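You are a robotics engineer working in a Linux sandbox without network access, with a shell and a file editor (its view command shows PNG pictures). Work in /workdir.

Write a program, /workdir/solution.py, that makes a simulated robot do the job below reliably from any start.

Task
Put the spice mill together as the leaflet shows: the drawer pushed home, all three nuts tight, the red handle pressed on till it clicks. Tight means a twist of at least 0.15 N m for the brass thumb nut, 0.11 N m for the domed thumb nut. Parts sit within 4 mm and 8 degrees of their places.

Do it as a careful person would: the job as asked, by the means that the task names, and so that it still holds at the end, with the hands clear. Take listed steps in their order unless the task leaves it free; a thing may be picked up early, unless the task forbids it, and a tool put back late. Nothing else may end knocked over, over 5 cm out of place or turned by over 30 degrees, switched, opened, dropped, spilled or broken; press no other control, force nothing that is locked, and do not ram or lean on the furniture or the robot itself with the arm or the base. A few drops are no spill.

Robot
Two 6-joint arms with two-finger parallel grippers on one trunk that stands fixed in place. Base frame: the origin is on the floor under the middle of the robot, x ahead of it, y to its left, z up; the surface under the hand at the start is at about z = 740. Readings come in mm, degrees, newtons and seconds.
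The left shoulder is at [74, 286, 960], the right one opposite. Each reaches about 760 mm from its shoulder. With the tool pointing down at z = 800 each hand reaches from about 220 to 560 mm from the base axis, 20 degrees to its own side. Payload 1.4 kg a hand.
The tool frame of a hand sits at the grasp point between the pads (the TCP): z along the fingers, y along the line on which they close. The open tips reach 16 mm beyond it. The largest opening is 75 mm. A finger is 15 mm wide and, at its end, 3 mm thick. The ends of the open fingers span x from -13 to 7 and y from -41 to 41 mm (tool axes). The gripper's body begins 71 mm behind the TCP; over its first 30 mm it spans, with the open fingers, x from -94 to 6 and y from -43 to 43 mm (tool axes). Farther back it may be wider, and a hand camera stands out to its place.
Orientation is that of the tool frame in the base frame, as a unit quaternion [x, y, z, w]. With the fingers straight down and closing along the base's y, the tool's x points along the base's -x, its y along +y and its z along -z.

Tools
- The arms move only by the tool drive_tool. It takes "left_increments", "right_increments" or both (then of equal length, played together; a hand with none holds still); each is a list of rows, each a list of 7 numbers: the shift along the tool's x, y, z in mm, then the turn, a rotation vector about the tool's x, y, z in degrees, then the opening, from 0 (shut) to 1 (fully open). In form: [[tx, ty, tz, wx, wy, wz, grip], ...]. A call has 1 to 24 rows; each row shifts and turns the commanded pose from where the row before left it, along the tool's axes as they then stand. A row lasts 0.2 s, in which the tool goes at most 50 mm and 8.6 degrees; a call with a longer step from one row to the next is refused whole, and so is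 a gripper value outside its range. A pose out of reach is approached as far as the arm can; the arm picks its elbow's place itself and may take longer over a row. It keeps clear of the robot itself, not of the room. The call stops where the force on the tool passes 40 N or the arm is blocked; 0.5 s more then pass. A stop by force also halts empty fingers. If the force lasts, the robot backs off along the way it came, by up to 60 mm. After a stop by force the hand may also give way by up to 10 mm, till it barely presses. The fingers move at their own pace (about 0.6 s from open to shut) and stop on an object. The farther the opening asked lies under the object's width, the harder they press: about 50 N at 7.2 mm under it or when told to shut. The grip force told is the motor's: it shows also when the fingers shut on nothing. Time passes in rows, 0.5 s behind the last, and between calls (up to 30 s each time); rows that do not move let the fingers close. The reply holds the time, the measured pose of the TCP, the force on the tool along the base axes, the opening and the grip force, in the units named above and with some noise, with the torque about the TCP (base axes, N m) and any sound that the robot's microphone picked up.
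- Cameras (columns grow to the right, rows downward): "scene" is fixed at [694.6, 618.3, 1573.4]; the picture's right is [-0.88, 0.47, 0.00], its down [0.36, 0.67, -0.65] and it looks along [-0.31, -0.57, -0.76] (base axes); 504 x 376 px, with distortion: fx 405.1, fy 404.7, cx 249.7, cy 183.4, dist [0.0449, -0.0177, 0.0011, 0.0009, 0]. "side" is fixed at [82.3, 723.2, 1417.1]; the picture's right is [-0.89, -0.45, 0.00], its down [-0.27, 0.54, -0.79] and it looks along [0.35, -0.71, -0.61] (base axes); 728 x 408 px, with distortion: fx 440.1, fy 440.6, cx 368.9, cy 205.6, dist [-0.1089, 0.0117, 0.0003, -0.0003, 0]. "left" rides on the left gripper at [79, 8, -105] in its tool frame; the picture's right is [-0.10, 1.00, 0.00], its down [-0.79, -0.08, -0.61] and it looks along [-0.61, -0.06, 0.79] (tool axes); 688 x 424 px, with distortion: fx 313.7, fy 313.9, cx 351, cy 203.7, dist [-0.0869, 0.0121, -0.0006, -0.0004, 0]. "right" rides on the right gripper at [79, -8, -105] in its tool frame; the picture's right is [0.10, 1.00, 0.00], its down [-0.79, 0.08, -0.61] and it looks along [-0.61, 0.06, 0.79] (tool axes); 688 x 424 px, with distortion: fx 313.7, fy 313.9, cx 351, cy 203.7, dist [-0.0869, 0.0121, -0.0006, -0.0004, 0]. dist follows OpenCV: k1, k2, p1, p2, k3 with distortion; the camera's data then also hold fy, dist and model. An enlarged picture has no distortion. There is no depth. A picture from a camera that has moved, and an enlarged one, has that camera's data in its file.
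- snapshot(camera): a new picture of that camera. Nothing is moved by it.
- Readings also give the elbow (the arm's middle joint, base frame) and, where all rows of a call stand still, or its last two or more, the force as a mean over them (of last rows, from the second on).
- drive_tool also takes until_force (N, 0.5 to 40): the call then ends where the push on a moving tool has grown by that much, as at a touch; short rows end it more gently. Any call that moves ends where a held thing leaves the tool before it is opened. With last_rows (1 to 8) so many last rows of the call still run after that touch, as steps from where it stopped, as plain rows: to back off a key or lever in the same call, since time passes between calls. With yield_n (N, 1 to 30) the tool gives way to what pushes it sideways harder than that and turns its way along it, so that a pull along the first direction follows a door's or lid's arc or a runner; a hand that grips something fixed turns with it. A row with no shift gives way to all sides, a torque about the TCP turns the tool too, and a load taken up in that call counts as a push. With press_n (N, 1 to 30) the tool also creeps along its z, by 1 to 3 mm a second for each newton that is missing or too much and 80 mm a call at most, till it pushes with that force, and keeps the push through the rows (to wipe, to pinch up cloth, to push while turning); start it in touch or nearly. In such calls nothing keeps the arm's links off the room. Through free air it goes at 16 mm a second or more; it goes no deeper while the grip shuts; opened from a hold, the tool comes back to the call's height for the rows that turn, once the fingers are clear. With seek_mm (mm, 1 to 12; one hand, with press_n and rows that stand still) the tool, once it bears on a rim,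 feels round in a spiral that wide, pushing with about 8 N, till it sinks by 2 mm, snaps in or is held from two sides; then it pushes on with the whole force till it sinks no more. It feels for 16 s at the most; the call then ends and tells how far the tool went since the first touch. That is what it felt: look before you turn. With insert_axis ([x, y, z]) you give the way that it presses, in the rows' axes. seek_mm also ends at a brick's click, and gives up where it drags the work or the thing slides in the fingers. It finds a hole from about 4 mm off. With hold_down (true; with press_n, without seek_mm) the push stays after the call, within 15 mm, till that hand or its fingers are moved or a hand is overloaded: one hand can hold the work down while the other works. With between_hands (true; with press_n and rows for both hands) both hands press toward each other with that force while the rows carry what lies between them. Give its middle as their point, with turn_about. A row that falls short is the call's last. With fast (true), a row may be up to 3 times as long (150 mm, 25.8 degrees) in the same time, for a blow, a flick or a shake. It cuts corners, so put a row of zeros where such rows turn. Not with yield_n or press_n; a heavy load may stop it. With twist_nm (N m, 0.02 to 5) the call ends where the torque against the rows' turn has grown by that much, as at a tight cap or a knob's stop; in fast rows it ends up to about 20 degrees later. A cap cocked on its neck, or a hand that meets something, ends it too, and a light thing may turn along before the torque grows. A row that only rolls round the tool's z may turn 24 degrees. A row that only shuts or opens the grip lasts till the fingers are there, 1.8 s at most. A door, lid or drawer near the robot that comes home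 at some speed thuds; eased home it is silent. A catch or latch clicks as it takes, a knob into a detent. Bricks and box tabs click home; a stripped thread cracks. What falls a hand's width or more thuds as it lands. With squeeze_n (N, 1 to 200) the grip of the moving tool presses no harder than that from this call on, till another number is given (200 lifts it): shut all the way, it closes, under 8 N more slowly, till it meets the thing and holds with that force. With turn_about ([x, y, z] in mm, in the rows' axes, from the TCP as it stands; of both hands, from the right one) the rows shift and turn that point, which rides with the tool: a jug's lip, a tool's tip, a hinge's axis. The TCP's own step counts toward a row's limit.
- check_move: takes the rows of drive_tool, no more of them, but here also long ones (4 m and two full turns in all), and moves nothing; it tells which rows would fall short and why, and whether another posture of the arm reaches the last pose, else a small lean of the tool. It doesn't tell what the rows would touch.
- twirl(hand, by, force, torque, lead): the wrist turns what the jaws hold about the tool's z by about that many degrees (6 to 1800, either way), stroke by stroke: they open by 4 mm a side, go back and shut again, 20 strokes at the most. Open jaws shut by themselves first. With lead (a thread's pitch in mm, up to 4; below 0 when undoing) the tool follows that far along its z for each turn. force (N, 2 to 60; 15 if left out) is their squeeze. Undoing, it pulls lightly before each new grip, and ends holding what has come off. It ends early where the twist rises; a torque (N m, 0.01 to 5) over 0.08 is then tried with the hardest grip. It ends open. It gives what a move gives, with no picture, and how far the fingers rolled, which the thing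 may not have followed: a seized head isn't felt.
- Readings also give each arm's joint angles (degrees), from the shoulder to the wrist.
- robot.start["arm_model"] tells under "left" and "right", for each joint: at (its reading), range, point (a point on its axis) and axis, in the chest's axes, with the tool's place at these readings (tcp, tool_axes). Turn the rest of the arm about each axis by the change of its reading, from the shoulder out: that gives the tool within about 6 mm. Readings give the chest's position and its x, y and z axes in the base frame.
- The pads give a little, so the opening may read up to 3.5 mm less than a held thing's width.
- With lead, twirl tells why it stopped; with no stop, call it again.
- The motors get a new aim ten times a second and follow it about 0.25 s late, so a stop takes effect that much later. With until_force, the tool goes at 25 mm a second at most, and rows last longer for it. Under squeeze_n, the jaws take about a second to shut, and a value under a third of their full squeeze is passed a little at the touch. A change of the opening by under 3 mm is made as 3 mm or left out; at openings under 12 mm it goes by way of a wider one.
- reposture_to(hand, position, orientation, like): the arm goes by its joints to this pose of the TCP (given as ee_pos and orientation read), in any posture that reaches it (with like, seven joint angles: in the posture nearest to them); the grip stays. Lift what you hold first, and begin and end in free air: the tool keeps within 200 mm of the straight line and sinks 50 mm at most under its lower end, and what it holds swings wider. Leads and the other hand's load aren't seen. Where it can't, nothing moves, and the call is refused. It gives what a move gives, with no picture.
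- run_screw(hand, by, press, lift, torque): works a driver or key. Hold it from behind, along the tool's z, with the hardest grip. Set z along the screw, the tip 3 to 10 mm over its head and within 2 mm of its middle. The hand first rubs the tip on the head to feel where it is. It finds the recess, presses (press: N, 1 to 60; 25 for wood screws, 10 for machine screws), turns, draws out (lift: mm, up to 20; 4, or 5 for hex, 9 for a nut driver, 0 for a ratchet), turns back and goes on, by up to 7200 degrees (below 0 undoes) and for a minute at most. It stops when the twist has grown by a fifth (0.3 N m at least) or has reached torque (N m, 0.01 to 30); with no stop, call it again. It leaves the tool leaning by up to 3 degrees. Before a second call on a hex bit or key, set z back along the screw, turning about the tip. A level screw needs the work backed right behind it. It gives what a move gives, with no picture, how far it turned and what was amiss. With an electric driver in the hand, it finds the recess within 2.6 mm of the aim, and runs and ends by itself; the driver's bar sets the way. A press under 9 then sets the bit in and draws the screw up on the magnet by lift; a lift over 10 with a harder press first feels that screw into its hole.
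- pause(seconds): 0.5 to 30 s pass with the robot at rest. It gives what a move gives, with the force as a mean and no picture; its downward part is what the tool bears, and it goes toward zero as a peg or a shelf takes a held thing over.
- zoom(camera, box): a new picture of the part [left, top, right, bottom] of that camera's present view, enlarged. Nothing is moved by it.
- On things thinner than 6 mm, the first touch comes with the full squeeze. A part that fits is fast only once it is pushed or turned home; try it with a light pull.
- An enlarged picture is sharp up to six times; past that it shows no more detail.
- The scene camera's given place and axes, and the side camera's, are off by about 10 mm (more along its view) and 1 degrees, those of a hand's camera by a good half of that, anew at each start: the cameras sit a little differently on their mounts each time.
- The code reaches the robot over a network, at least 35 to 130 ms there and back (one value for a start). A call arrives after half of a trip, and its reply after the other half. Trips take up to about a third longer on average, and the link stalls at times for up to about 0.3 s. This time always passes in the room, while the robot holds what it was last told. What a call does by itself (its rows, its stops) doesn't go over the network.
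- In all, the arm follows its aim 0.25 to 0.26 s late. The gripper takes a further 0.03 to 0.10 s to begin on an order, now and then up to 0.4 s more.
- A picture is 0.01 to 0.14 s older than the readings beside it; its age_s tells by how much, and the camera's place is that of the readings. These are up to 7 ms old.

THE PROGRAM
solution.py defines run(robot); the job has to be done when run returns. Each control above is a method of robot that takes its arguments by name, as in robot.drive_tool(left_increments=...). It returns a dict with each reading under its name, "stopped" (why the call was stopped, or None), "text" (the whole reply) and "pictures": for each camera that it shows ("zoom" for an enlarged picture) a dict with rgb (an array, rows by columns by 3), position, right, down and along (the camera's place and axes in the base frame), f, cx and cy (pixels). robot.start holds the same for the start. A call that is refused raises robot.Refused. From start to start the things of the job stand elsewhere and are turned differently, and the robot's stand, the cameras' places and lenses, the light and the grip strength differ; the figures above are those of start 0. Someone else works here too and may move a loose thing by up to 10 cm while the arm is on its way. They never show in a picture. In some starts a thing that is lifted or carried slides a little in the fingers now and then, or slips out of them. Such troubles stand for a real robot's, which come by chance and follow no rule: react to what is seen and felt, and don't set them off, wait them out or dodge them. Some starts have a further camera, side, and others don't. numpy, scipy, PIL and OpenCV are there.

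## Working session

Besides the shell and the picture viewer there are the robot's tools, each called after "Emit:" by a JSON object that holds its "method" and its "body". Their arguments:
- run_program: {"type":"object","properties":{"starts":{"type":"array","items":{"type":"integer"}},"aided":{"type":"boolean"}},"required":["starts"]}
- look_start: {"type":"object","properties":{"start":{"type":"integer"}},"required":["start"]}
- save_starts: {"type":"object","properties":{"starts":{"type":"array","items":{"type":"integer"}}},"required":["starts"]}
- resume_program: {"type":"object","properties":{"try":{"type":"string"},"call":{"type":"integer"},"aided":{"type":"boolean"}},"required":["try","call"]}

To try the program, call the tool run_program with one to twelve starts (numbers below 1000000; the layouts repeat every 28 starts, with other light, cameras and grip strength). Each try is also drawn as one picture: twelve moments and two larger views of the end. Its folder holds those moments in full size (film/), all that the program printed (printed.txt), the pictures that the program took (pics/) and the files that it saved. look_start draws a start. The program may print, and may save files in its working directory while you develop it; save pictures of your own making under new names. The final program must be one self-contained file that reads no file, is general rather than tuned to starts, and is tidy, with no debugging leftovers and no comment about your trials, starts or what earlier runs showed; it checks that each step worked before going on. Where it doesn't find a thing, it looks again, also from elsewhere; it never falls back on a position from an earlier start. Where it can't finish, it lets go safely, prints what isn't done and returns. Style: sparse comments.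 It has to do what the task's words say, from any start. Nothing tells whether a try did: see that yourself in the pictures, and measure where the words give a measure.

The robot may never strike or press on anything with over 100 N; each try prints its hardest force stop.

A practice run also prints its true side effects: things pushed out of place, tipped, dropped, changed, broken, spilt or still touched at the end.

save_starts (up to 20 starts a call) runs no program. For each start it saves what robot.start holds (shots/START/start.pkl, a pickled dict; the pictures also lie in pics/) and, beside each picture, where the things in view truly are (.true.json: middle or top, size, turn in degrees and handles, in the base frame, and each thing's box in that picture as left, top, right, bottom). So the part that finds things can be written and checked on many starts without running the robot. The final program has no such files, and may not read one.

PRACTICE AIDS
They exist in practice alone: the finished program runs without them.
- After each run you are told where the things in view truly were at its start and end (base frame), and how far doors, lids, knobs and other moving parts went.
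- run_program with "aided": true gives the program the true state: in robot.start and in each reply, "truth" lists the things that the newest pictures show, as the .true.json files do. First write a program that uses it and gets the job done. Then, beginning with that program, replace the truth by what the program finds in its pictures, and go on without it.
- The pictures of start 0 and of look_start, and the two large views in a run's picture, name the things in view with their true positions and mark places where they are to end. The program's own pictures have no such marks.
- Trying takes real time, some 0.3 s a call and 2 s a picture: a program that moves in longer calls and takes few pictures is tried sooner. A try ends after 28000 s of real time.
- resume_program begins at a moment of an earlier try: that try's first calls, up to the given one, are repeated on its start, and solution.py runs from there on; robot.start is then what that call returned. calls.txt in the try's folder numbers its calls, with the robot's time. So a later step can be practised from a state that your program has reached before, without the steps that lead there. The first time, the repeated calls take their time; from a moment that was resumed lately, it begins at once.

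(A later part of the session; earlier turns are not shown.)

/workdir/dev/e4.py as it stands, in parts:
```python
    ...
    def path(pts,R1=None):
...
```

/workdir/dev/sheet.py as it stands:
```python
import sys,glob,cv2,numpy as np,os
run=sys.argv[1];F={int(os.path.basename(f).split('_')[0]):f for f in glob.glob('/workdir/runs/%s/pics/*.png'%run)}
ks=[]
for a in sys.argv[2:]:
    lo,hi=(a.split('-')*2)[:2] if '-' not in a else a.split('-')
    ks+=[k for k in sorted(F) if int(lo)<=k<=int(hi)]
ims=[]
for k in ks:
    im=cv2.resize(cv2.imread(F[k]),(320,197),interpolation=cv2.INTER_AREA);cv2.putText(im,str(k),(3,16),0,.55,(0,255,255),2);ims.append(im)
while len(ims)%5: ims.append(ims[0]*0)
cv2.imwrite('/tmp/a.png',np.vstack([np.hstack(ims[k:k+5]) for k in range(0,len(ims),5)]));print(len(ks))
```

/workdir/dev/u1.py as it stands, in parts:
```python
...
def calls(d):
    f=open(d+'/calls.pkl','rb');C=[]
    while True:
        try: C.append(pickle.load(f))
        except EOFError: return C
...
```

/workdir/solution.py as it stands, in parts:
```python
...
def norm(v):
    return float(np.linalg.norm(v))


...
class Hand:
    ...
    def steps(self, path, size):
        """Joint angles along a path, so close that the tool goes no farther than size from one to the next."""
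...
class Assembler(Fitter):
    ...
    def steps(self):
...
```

```bash
cd /workdir; cp dev/final_041.py solution.py; for s in 220 221; do echo == $s; awk '/step 18/{f=1} /step 19/{f=0} f&&/ (sink|wiggle|route|TROUBLE|above|crank|load|pick|put) /{print}' runs/042_start$s/out.txt | sed -e 's/  */ /g; s/array//g' | cut -c1-130 | head -52; done; cd dev; cat > u2.py <<'EOF'
exec(open('u1.py').read().split('first=True')[0])
wrap=lambda a:(a+180)%360-180
for d in sorted(glob.glob('/workdir/runs/%s_start*'%sys.argv[1])):
    C=calls(d);log=open(d+'/out.txt').read();steps={int(m[2]):int(m[1]) for m in re.finditer(r'\[(\d+) \d+s\] ===== step (\d+)',log)}
    def nut(k,stud):
        b=n=None
        for c in C[:k+1]:
            T=c[2].get('truth') or []
            b=next((t for t in T if t['name'][:6]=='wooden'),b)
            if b:
                a=np.radians(b['yaw']+90);R=np.array([[np.cos(a),-np.sin(a)],[np.sin(a),np.cos(a)]])
                for t in T:
                    if t['name'][:7]=='brass t' and np.linalg.norm((np.array(t['centre'][:2])-b['centre'][:2])@R-stud)<8 and t['centre'][2]>820: n=wrap(t['yaw']-b['yaw'])
        return n
    out=[]
    for s,stud in((9,(-54,54)),(11,(54,-54))):
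        st=[(c[2]['stopped'] is not None)*1 for c in C[steps[s]:steps[s+1]] if c[1].get('twist_nm')==0.3]
        out.append((wrap(nut(steps[s],stud)-nut(len(C),stud)),st))
    print(d[-3:],out,'crack' in log, re.findall(r' rel (\S+)',log))
EOF
python3 u2.py 042
```

```text
== 220
[770 1501s] crank 0.68 -91.27 [ 0.28 -0.56 147.3 ] droop 3.44 3
[770 1501s] route handle right -50 1.36 2.22 True [ 354.35 -154.7 891.09] 1.0
[778 1517s] pick handle right -50 off [-0.92 0.61 -0.37] width 24.6
[780 1524s] TROUBLE Trouble('the right hand was stopped in row 21 (right hand): the held thing left the tool; the commanded pose i
[803 1568s] crank 0.73 -91.73 [ 0.54 -0.86 147.51] droop 4.56 3
[803 1568s] route handle right -20 1.38 1.07 True [ 353.42 -153.2 889.28] 1.0
[810 1581s] pick handle right -20 off [ 0.07 -0.62 -0.06] width 24.8
[813 1588s] load handle [0.74] (([ 0.13, -0.03, -0.66]), ([-0.13, -0.72, -0.04]))
[818 1597s] load handle [0.76] (([ 0.15, -0.02, -0.51]), ([-0. , 0.89, -0.04]))
[818 1597s] above [ 1.29 -0.33 19.26]
[821 1603s] load handle [0.8] (([ 0.05, 0.02, -0.08]), ([-0.04, -0.08, -0.04]))
[821 1603s] above [-0.34 0.16 18.27]
[822 1605s] sink 8 [ 2.95 0.16 13.62]
[823 1610s] wiggle 2.5 [ 0.15 -0.89 14.67] [-1. -1.3 1.3]
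[824 1611s] sink 8 [ 3. -0.13 13.74]
[825 1616s] wiggle 5.0 [-0.06 -0.78 14.55] [-1. -1. 0.7]
[826 1618s] sink 8 [ 3.35 -0.53 13.63]
[827 1619s] TROUBLE Trouble('the handle does not go down') lower:2254 < fit_handle:2274 < attempt:2314
[832 1628s] load handle [0.82] (([-0.03, -0.02, 0.03]), ([ 0.03, -0.3 , -0.01]))
[834 1631s] put down handle right -20 [-0.11 -0.57 0.21] [0.7 0.4 4.4]
[839 1640s] crank 0.7 -88.47 [ 0.27 -0.79 147.73] droop 5.07 3
[839 1640s] route handle right -10 1.6 0.93 True [ 358.68 -154. 888.97] 1.0
[846 1654s] pick handle right -10 off [-0.35 -0.33 0.46] width 24.4
[849 1660s] load handle [0.78] (([ 0.83, -0.03, 0.34]), ([-0.05, -0.28, 0.01]))
[854 1669s] load handle [0.76] (([-0.08, 0.04, -0.02]), ([-0.02, -0.35, 0.01]))
[854 1669s] above [-0.22 1.48 18.81]
[856 1672s] load handle [0.73] (([ 0.1 , -0.01, -0.25]), ([-0. , 0.19, -0.02]))
[856 1672s] above [ 0.37 -0.64 19.09]
[860 1680s] load handle [0.74] (([ 0.02, -0.02, -0.01]), ([-0.04, -0.17, 0. ]))
[860 1680s] above [-0.38 0.49 19.27]
[861 1682s] sink 8 [ 1.18 1.02 13.13]
[862 1687s] wiggle 2.5 [ 0.62 0.5 13.78] [-1.4 0.1 2.2]
[863 1689s] sink 8 [ 2.53 0.11 12.68]
[864 1694s] wiggle 5.0 [ 0.21 -0.63 13.47] [-0.2 0.6 2.4]
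[865 1695s] sink 8 [ 1.75 0.09 12.38]
[866 1697s] TROUBLE Trouble('the handle does not go down') lower:2254 < fit_handle:2274 < attempt:2314
[871 1704s] load handle [0.59] (([ 0.08, 0. , -0.29]), ([ 0.04, 0.47, -0.03]))
[873 1707s] put down handle right -10 [ 0.09 -0.19 -0.08] [ 0.3 -0.2 4.8]
[878 1715s] crank 0.71 -87.11 [ 0.33 -0.97 147.62] droop 5.46 3
[878 1715s] route handle right -10 1.51 0.94 True [ 360.18 -153.84 888.29] 0.99
[885 1728s] pick handle right -10 off [ 0.36 -0.69 -0.36] width 24.5
[887 1732s] TROUBLE Trouble('the right hand was stopped in row 7 (right hand): the held thing left the tool; the commanded pose is
[960 1855s] crank 0.71 -86.85 [ 0.34 -1. 147.65] droop 5.59 3
[1016 1956s] TROUBLE Trouble('the handle is not on its seat') check:2265 < fit_handle:2276 < attempt:2314
[1084 2082s] crank 0.74 -86.92 [ 0.47 -1.02 147.64] droop 5.29 3
[1144 2189s] TROUBLE Trouble('the handle is not on its seat') check:2265 < fit_handle:2276 < attempt:2314
[1211 2318s] crank 0.72 -87.24 [ 0.63 -1.07 147.84] droop 5.44 3
[1272 2430s] TROUBLE Trouble('the handle is not on its seat') check:2265 < fit_handle:2276 < attempt:2314
== 221
[726 1429s] crank 0.77 -93.69 [ -0.03 -0.63 147.6 ] droop 3.34 3
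[726 1429s] route handle right 270 2.88 0.61 False [390.91 -25.14 763.07] 0.0
[728 1445s] route handle right 270 1.88 0.61 False [390.91 -25.14 763.07] 0.0
[735 1469s] pick handle right 270 off [1.23 1.39 1.6 ] width 32.3
[738 1476s] load handle [0.84] (([ 1.03, 0.21, -2.49]), ([-0.15, 0.37, 0.12]))
[740 1479s] put down handle right 270 [-0.71 1.12 -0.57] [-0.5 0.1 1.2]
[743 1483s] route handle right -50 1.83 2.28 True [ 287.53 -254.34 891.77] 1.0
[750 1496s] pick handle right -50 off [-0.76 0.12 -0.3 ] width 24.8
[754 1505s] load handle [0.85] (([-1.81, -0.06, -1.37]), ([ 0.09, -0.68, 0.12]))
[759 1515s] load handle [0.9] (([-0.06, 0.02, -0.03]), ([ 0.07, -0.16, 0.1 ]))
[759 1515s] above [-0.05 -0.1 17.43]
[760 1517s] sink 8 [ 1.9 0.66 11.15]
[761 1522s] wiggle 2.5 [ 0.55 1.13 11.83] [-0.2 -1.4 2.4]
[762 1523s] sink 8 [ 1.17 1.72 11.4 ]
[763 1528s] wiggle 5.0 [-0.34 1.01 12.06] [-1.3 -0.1 1. ]
[764 1530s] sink 8 [ 1.87 1.21 11.56]
[765 1531s] TROUBLE Trouble('the handle does not go down') lower:2254 < fit_handle:2274 < attempt:2314
[771 1543s] load handle [0.83] (([ 0.01, -0.02, -0.07]), ([0.05, 0.83, 0.03]))
[773 1546s] put down handle right -50 [-0.29 -0.08 0.16] [-0.4 -1.2 0.7]
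[778 1555s] crank 0.8 -93.69 [ -0.41 -0.77 147.46] droop 4.41 3
[778 1555s] route handle right -50 1.84 2.88 True [ 287.5 -254.31 889.99] 1.0
[785 1569s] pick handle right -50 off [-0.24 0.91 -0.64] width 24.8
[788 1577s] load handle [0.91] (([-2.02, -0.12, -1.61]), ([-0.34, -0.73, -0.38]))
[793 1586s] load handle [0.9] (([ 0.02, 0.04, -0.11]), ([-0.42, -0.05, -0.49]))
[793 1586s] above [-0.25 0.79 18.61]
[795 1590s] load handle [0.91] (([ 0.02, 0.02, -0.02]), ([-0.2 , 0.02, -0.21]))
[795 1590s] above [ 0.22 -0.15 18.34]
[796 1592s] sink 8 [ 4.16 -0.71 13.24]
[797 1597s] wiggle 2.5 [-2.93 -0.6 7.86] [-1. 0.8 -0.6]
[798 1599s] sink 1 [-1.47 -0.1 -1.71]
[803 1607s] crank 0.67 -92.8 [ -0.39 -0.65 147.45] droop 5.24 3
[809 1617s] crank 0.65 -93.14 [ -0.5 -0.3 147.74] droop 4.75 1
210 [(30.0, [1, 1, 1]), (16.0, [0, 0, 0])] False ['-114.0']
211 [(31.0, [1, 1, 1]), (24.0, [1, 1, 1])] False ['160.0']
212 [(24.0, [1, 1, 1]), (23.0, [0, 1, 1])] False ['-137.0']
213 [(29.0, [1, 1, 1]), (20.0, [1, 1, 1])] False ['116.0']
214 [(23.0, [1, 1, 1]), (24.0, [1, 1, 1])] False ['-75.0']
215 [(22.0, [1, 1, 0]), (25.0, [1, 1, 1])] False ['137.0']
216 [(31.0, [1, 1, 1]), (25.0, [1, 1, 1])] False ['160.0']
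217 [(26.0, [1, 1, 1]), (28.0, [1, 1, 1])] False ['-29.0']
218 [(24.0, [1, 1, 1]), (19.0, [1, 1, 1])] False ['-121.0']
219 [(24.0, [1, 1, 1]), (22.0, [1, 1, 1])] False ['151.0']
220 [(29.0, [1, 1, 1]), (18.0, [0, 0, 0])] False ['71.0']
221 [(25.0, [1, 0, 1]), (22.0, [1, 1, 1])] False ['156.0']
```

```bash
cd /workdir; awk '/step 1 /{f=1} /step 4/{f=0} f&&/ (route|TROUBLE|examine|pick|put|place|=====|rivals) /{print}' runs/042_start211/out.txt | sed -e 's/  */ /g; s/array//g' | cut -c1-170 | head -40; python3 dev/sheet.py 042_start220 812-822 849-860
```

```text
[59 117s] ===== step 1 put the drawer in
[59 117s] place [313.13 -97.76 740. ] [ 475.71 -134.62 739.62] in the way {'first brass nut': np.float64(0.8), 'second brass nut': np.float64(0.8), 'domed nut': np.float6
[59 117s] route second brass nut right 0 0.76 0.57 False [ 378.13 -352.76 750. ] 1.0
[61 129s] examine second brass nut [0.69] [ 286.74 -190.23 750.59] [ 0.46 -0.81 0.55] 1.0
[65 135s] pick second brass nut right 0 off [ 0.7 0.84 -0.12] width 21.5
[70 144s] put down second brass nut right 0 [ 0.53 -0.9 0.38] [ 0.4 -1.2 6.1]
[73 147s] place [313.13 -97.76 740. ] [ 475.71 -134.62 739.62] in the way {'first brass nut': np.float64(0.8), 'domed nut': np.float64(1.0)}
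[73 147s] route first brass nut right 0 0.85 0.65 False [318.13 52.24 750. ] 1.0
[75 156s] examine first brass nut [0.74] [258.62 -50.67 750.11] [ 0.13 -0.09 0.27] 1.0
[80 165s] pick first brass nut right 0 off [0.4 0.61 0.28] width 21.5
[85 172s] put down first brass nut right 0 [-1.34 -0.29 -0.74] [-0.6 -0.2 2. ]
[88 176s] place [313.13 -97.76 740. ] [ 475.71 -134.62 739.62] in the way {'domed nut': np.float64(1.0)}
[88 176s] route domed nut right -10 1.03 0.72 False [ 318.13 -367.76 750. ] 1.0
[90 182s] examine domed nut [0.56] [ 244.76 -136.88 751.18] [-0.23 -0.93 -0.17] 1.0
[93 186s] pick domed nut right -10 off [0.05 0.34 0.78] width 20.7
[98 194s] put down domed nut right -10 [-0.57 -1.14 0.06] [-0.2 0.3 -0.3]
[101 198s] place [313.13 -97.76 740. ] [ 475.71 -134.62 739.62] in the way {}
[101 198s] route drawer right 0 0.73 0.62 False [ 364.44 -550.83 750. ] 1.0
[103 208s] examine drawer [0.64] [ 323.19 -485.41 771.01] [-0.7 -1.25 0.12] 1.0
[107 215s] pick drawer right 0 off [-0.15 0.11 0.13] width 4.4
[112 223s] put down drawer right 0 [-0.37 -0.4 1.27] [ 0. -0.1 2.8]
[115 226s] route drawer right 0 1.08 1.06 True [ 378.24 -111.44 753.66] 1.0
[117 230s] examine drawer [0.68] [ 331.87 -532.99 771.64] [-1.12 0.36 0.99] 1.0
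[122 239s] pick drawer right 0 off [-0.23 0.58 -0.89] width 12.3
[150 296s] ===== step 2 draw the mill within reach
[150 296s] place [313.13 -97.76 740. ] [ 475.42 -135.67 739.94] in the way {}
[157 310s] pick body right 10 off [1.14 1.26 0.45] width 51.7
[162 318s] ===== step 3 put the ring burr in
[162 318s] route ring burr right -75 3.31 1.01 False [ 343.03 -477.86 774.56] 0.0
[164 339s] examine ring burr [0.14 0.15] [ 560.09 -722.69 754.29] [ 4.3 -8.5 -8.03] 1.0
[164 339s] TROUBLE Trouble('the ring burr is not where it was') inspect:1564 < pick:1672 < fetch:1741 < lower:2241 < stack:2269 < attempt:2314
[173 357s] examine ring burr [0.15 0.3 ] [ 639.05 -646.21 759.57] [ 5.61 11.33 -4.38] 0.25
[173 357s] rivals ring burr []
[177 363s] examine ring burr [0.11 0.11] [ 520.01 -672.74 763.68] [5.18 8.35 0.41] -0.01
[181 368s] examine ring burr [0.16 0.14] [ 576.71 -664.79 764.61] [ -1.78 -12.14 2.12] 0.28
[181 368s] TROUBLE Trouble("a place is out of the cameras' sight") views_of:1503 < confirm:1530 < search:1549 < recover:1824 < attempt:2313
[184 373s] TROUBLE Trouble('no grip can move the ring burr') fetch:1739 < lower:2241 < stack:2269 < attempt:2314
[191 385s] examine ring burr [0.29 0.25] [ 649.44 -699.86 762.3 ] [ 4.67 -5.24 -0.14] 0.4
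[191 385s] rivals ring burr []
[193 387s] examine ring burr [0.12 0.14] [ 663.26 -656.9 764.35] [-8.51 -6.69 1.84] -0.0
6
```

```bash
cd /workdir; python3 - <<'EOF'
import cv2,glob,numpy as np
F=[f for k in ('0813','0818','0821','0849','0856','0860') for f in glob.glob('runs/042_start220/d%s_*.jpg'%k)[-1:]]
print(F)
ims=[cv2.resize(cv2.imread(f),(516,318)) for f in F]
while len(ims)%3: ims.append(ims[0]*0)
cv2.imwrite('/tmp/b.png',np.vstack([np.hstack(ims[k:k+3]) for k in range(0,len(ims),3)]))
EOF
```

```text
['runs/042_start220/d0813_088.jpg', 'runs/042_start220/d0818_089.jpg', 'runs/042_start220/d0821_090.jpg', 'runs/042_start220/d0849_093.jpg', 'runs/042_start220/d0856_095.jpg', 'runs/042_start220/d0860_096.jpg']
```

View /tmp/b.png

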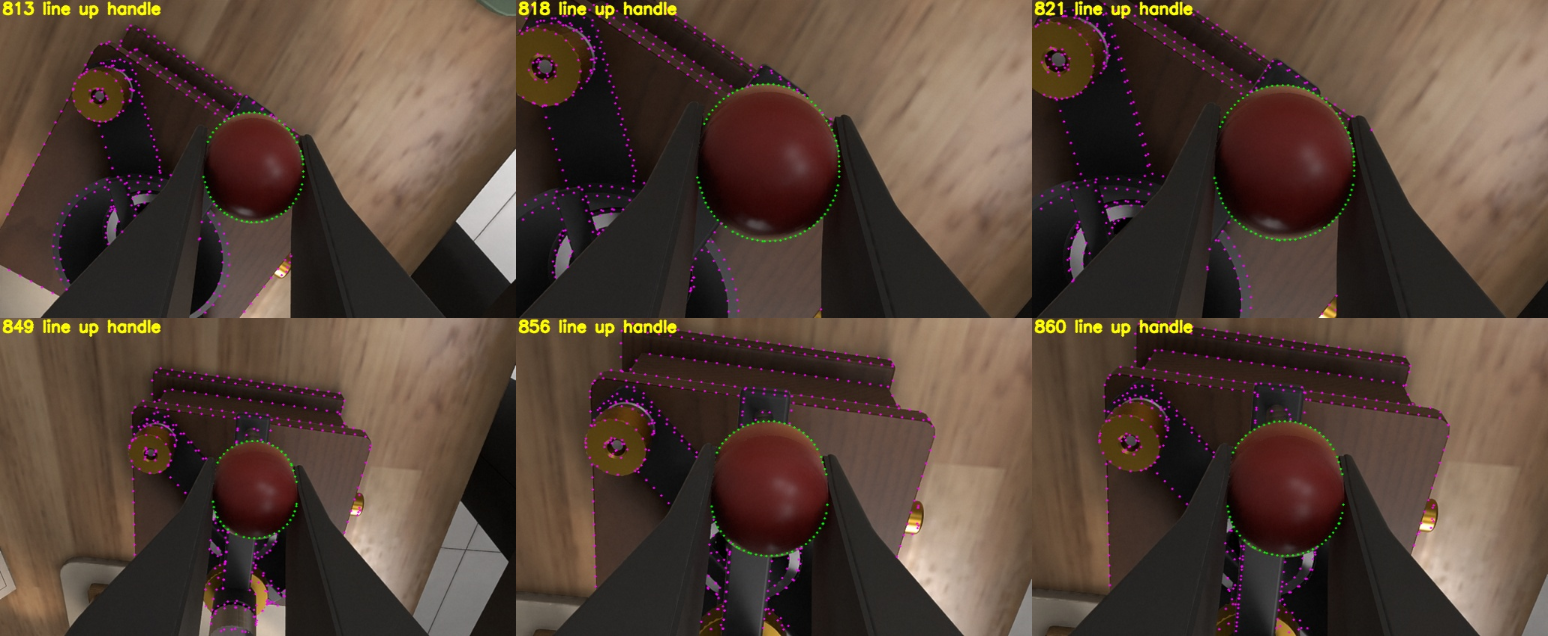

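```bash
cd /workdir; grep "found ring" runs/042_start211/out.txt | cut -c1-200; awk '/step 0/{f=1} /step 1 /{f=0} f&&/ (examine|rivals) /{print}' runs/042_start211/out.txt | sed -e 's/  */ /g; s/array//g' | cut -c1-120; awk '/step 3 /{f=1} /step 4/{f=0} f&&/ (route|TROUBLE|examine|pick) /{print}' runs/042_start211/out.txt | sed -e 's/  */ /g; s/array//g' | cut -c1-105 | tail -22; grep snapshot runs/042_start211/calls.txt | awk '$1>50{printf "%s ",$1}'; echo; cat runs/039_start*/out.txt runs/04[02]_start*/out.txt | awk '/ examine /{s=$0; sub(/^[^]]*\] examine /,"",s); n=s; sub(/ \[.*/,"",n); v=s; sub(/^[^[]*\[/,"",v); sub(/\].*/,"",v); k=split(v,a," "); m=0; for(i=1;i<=k;i++) if(a[i]>m)m=a[i]; if(m>0.24&&m<0.38) print n, m}' | sort | uniq -c | awk '{printf "%s; ",$0}' | sed 's/  */ /g'
```

```text
[46 65s] found ring burr 0.45 (array([ 552.96, -712.57,  762.95]), np.float64(-0.46)) [0.45 0.45 0.4  0.38 0.37 0.36 0.33 0.32 0.28]
[49 102s] examine ring burr [0.28 0.17] [ 555.79 -714.19 762.32] [ 2.83 -1.62 -0.63] -0.43
[49 102s] rivals ring burr []
[51 104s] examine ring burr [0.25 0.16] [ 554.85 -714.32 763.11] [ 1.88 -2.49 -0.57] -0.43
[51 104s] rivals ring burr []
[53 106s] examine ring burr [0.12 0.14] [ 671.95 -753.96 762.25] [-7.87 3.05 8.01] 0.48
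[55 108s] examine ring burr [0.11 0.13] [ 559.01 -748.98 764.12] [-2.61 0.09 -0.34] 0.37
[59 117s] examine domed nut [0.49 0.5 ] [ 244.99 -135.95 751.35] [ 0.09 -0.4 0.05] 1.0
[59 117s] rivals domed nut [0.08 0.07 0.11 0.07 0.17]
[197 391s] TROUBLE Trouble('no grip can move the ring burr') fetch:1739 < lower:2241 < stack:2269 < attem
[204 404s] examine ring burr [0.15 0.23] [ 628.46 -679.86 762.29] [-10.5 3.19 0.17] 0.4
[206 406s] examine ring burr [0.25 0.16] [ 597.87 -737.65 763.67] [-9.76 -1.8 0.61] 0.4
[208 409s] examine ring burr [0.25 0.21] [ 652.67 -717.23 759.68] [ 1.29 10.5 -2.63] -0.33
[210 411s] examine ring burr [0.25 0.29] [ 663.25 -684.08 763.91] [-0.04 0.36 0.63] 0.44
[210 411s] TROUBLE Trouble('no grip can move the ring burr') fetch:1739 < lower:2241 < stack:2269 < attem
[217 423s] examine ring burr [0.27 0.25] [ 623.99 -668.56 762.62] [ 6.08 -4.58 -0.34] 0.41
[221 428s] examine ring burr [0.14 0.16] [ 582.46 -714.1 765.1 ] [-8.19 -5.2 1.54] 0.31
[223 432s] examine ring burr [0.18 0.17] [ 641.25 -740.14 762.36] [-0.31 17.02 0.65] 0.37
[225 434s] examine ring burr [0.11 0.12] [ 703.29 -730.1 763.02] [-5.26 7.01 -0.21] 0.24
[225 434s] route wheel right 26 1.47 0.88 False [ 468.13 -232.76 740. ] 1.0
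[227 440s] examine wheel [0.73] [ 554.98 -576.95 754.23] [-0.45 0.28 0.22] 1.0
[232 450s] pick wheel right 26 off [-0.6 -1.07 -0.76] width 32.5
[240 462s] TROUBLE Trouble('no grip can move the ring burr') fetch:1739 < lower:2241 < stack:2269 < attem
[249 481s] examine ring burr [0.22 0.12] [ 587.82 -683.01 762.27] [ 4.33 -4.97 -0.48] 0.59
[251 483s] examine ring burr [0.15 0.19] [ 569.1 -679.31 763.96] [ 10.93 -10.6 1.77] 0.39
[253 485s] examine ring burr [0.2 0.23] [ 565.4 -713.43 765.75] [-0.61 2.25 4.05] 0.38
[257 490s] examine ring burr [0.13 0.17] [ 570.57 -668.19 761.61] [ 6.21 -11.68 -2.45] 0.29
[304 580s] examine ring burr [0.6] [591.22 112.31 760.82] [ 0.15 0.29 -0.69] 0.9
[304 580s] route ring burr left 50 1.27 3.26 True [324.17 -97.81 799.94] 1.0
[306 584s] examine ring burr [0.76] [593.02 113.83 760.46] [ 1.8 1.52 -0.36] 0.9
[311 594s] pick ring burr left 50 off [-1.16 -0.23 -0.56] width 48.3
169 171 189 202 215 245 247 260 262 264 266 268 270 272 274 276 278 281 283 285 287 289 291 293 295 297 299 
 1 domed nut 0.3; 1 first brass nut 0.35; 1 first washer 0.36; 1 handle 0.26; 2 handle 0.37; 3 ring burr 0.25; 1 ring burr 0.27; 1 ring burr 0.28; 2 ring burr 0.29; 1 ring burr 0.3; 1 ring burr 0.35; 2 ring burr 0.36; 2 ring burr 0.37; 1 second brass nut 0.34; 1 second washer 0.31; 1 spacer 0.31; 1 wheel 0.34; 
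```

```bash
cd /workdir; cmp solution.py runs/041_start26/solution.py && echo "same as the tested file"; python3 -m py_compile solution.py; grep -n -i "note(\|debug\|dump(\|truth\|pickle\|trial\b" solution.py; python3 - <<'EOF'
import cv2,glob,os,numpy as np
ims=[]
for s in (26,27,*range(200,210)):
    F=sorted(glob.glob('runs/041_start%d/pics/*.png'%s),key=lambda f:int(os.path.basename(f).split('_')[0]))
    im=cv2.resize(cv2.imread(F[-1]),(400,246),interpolation=cv2.INTER_AREA);cv2.putText(im,str(s),(3,20),0,.7,(0,255,255),2);ims.append(im)
cv2.imwrite('/tmp/a.png',np.vstack([np.hstack(ims[k:k+4]) for k in range(0,12,4)]))
EOF
cat runs/041_start*/printed.txt | grep -c "left the tool"; grep -l "left the tool" runs/041_start*/printed.txt | wc -l
```

```text
same as the tested file
666:    """Different poses that line a shape up with the picture, sought by trial over its whole likely range."""
12
7
```

View /tmp/a.png

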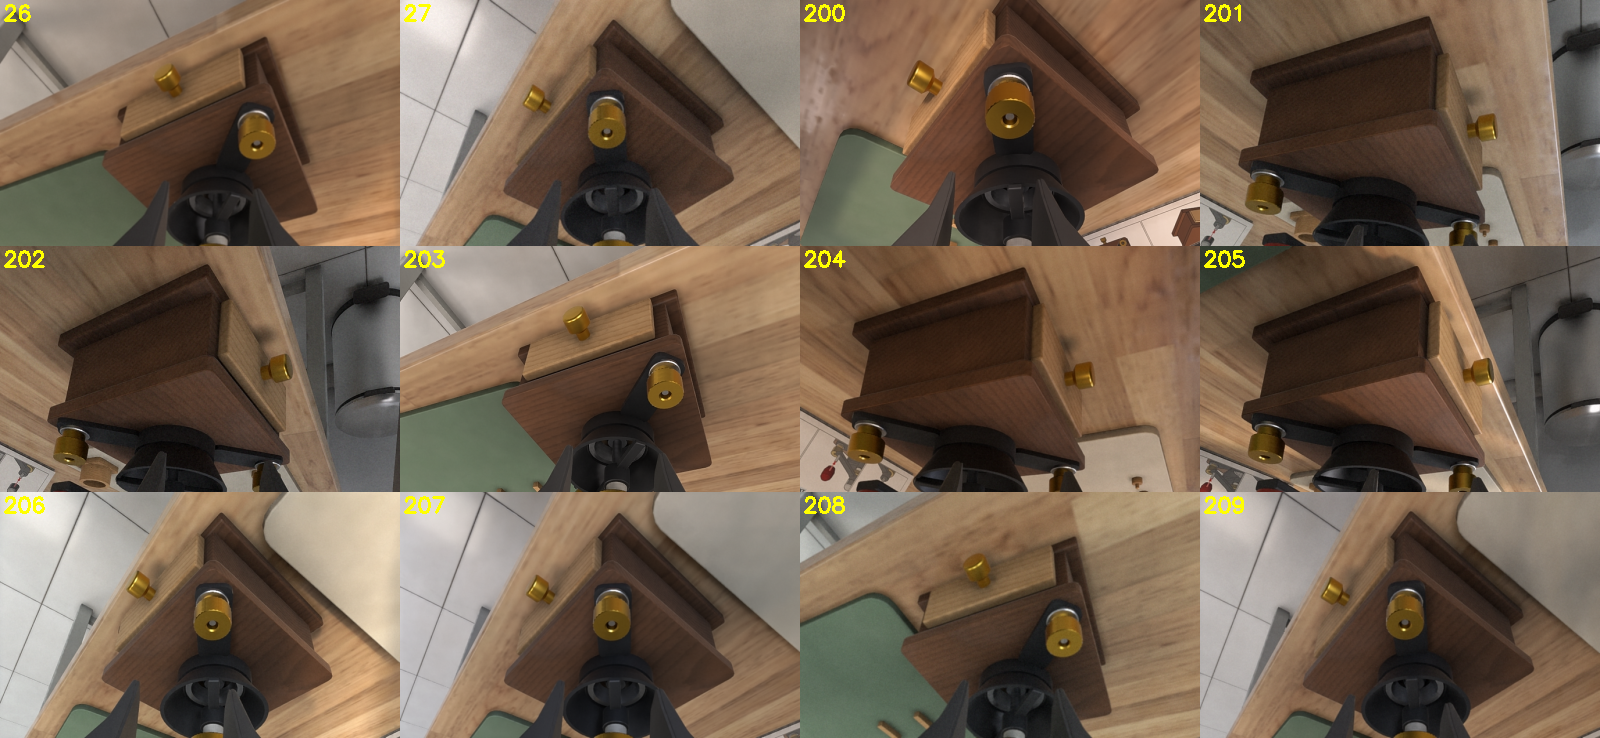

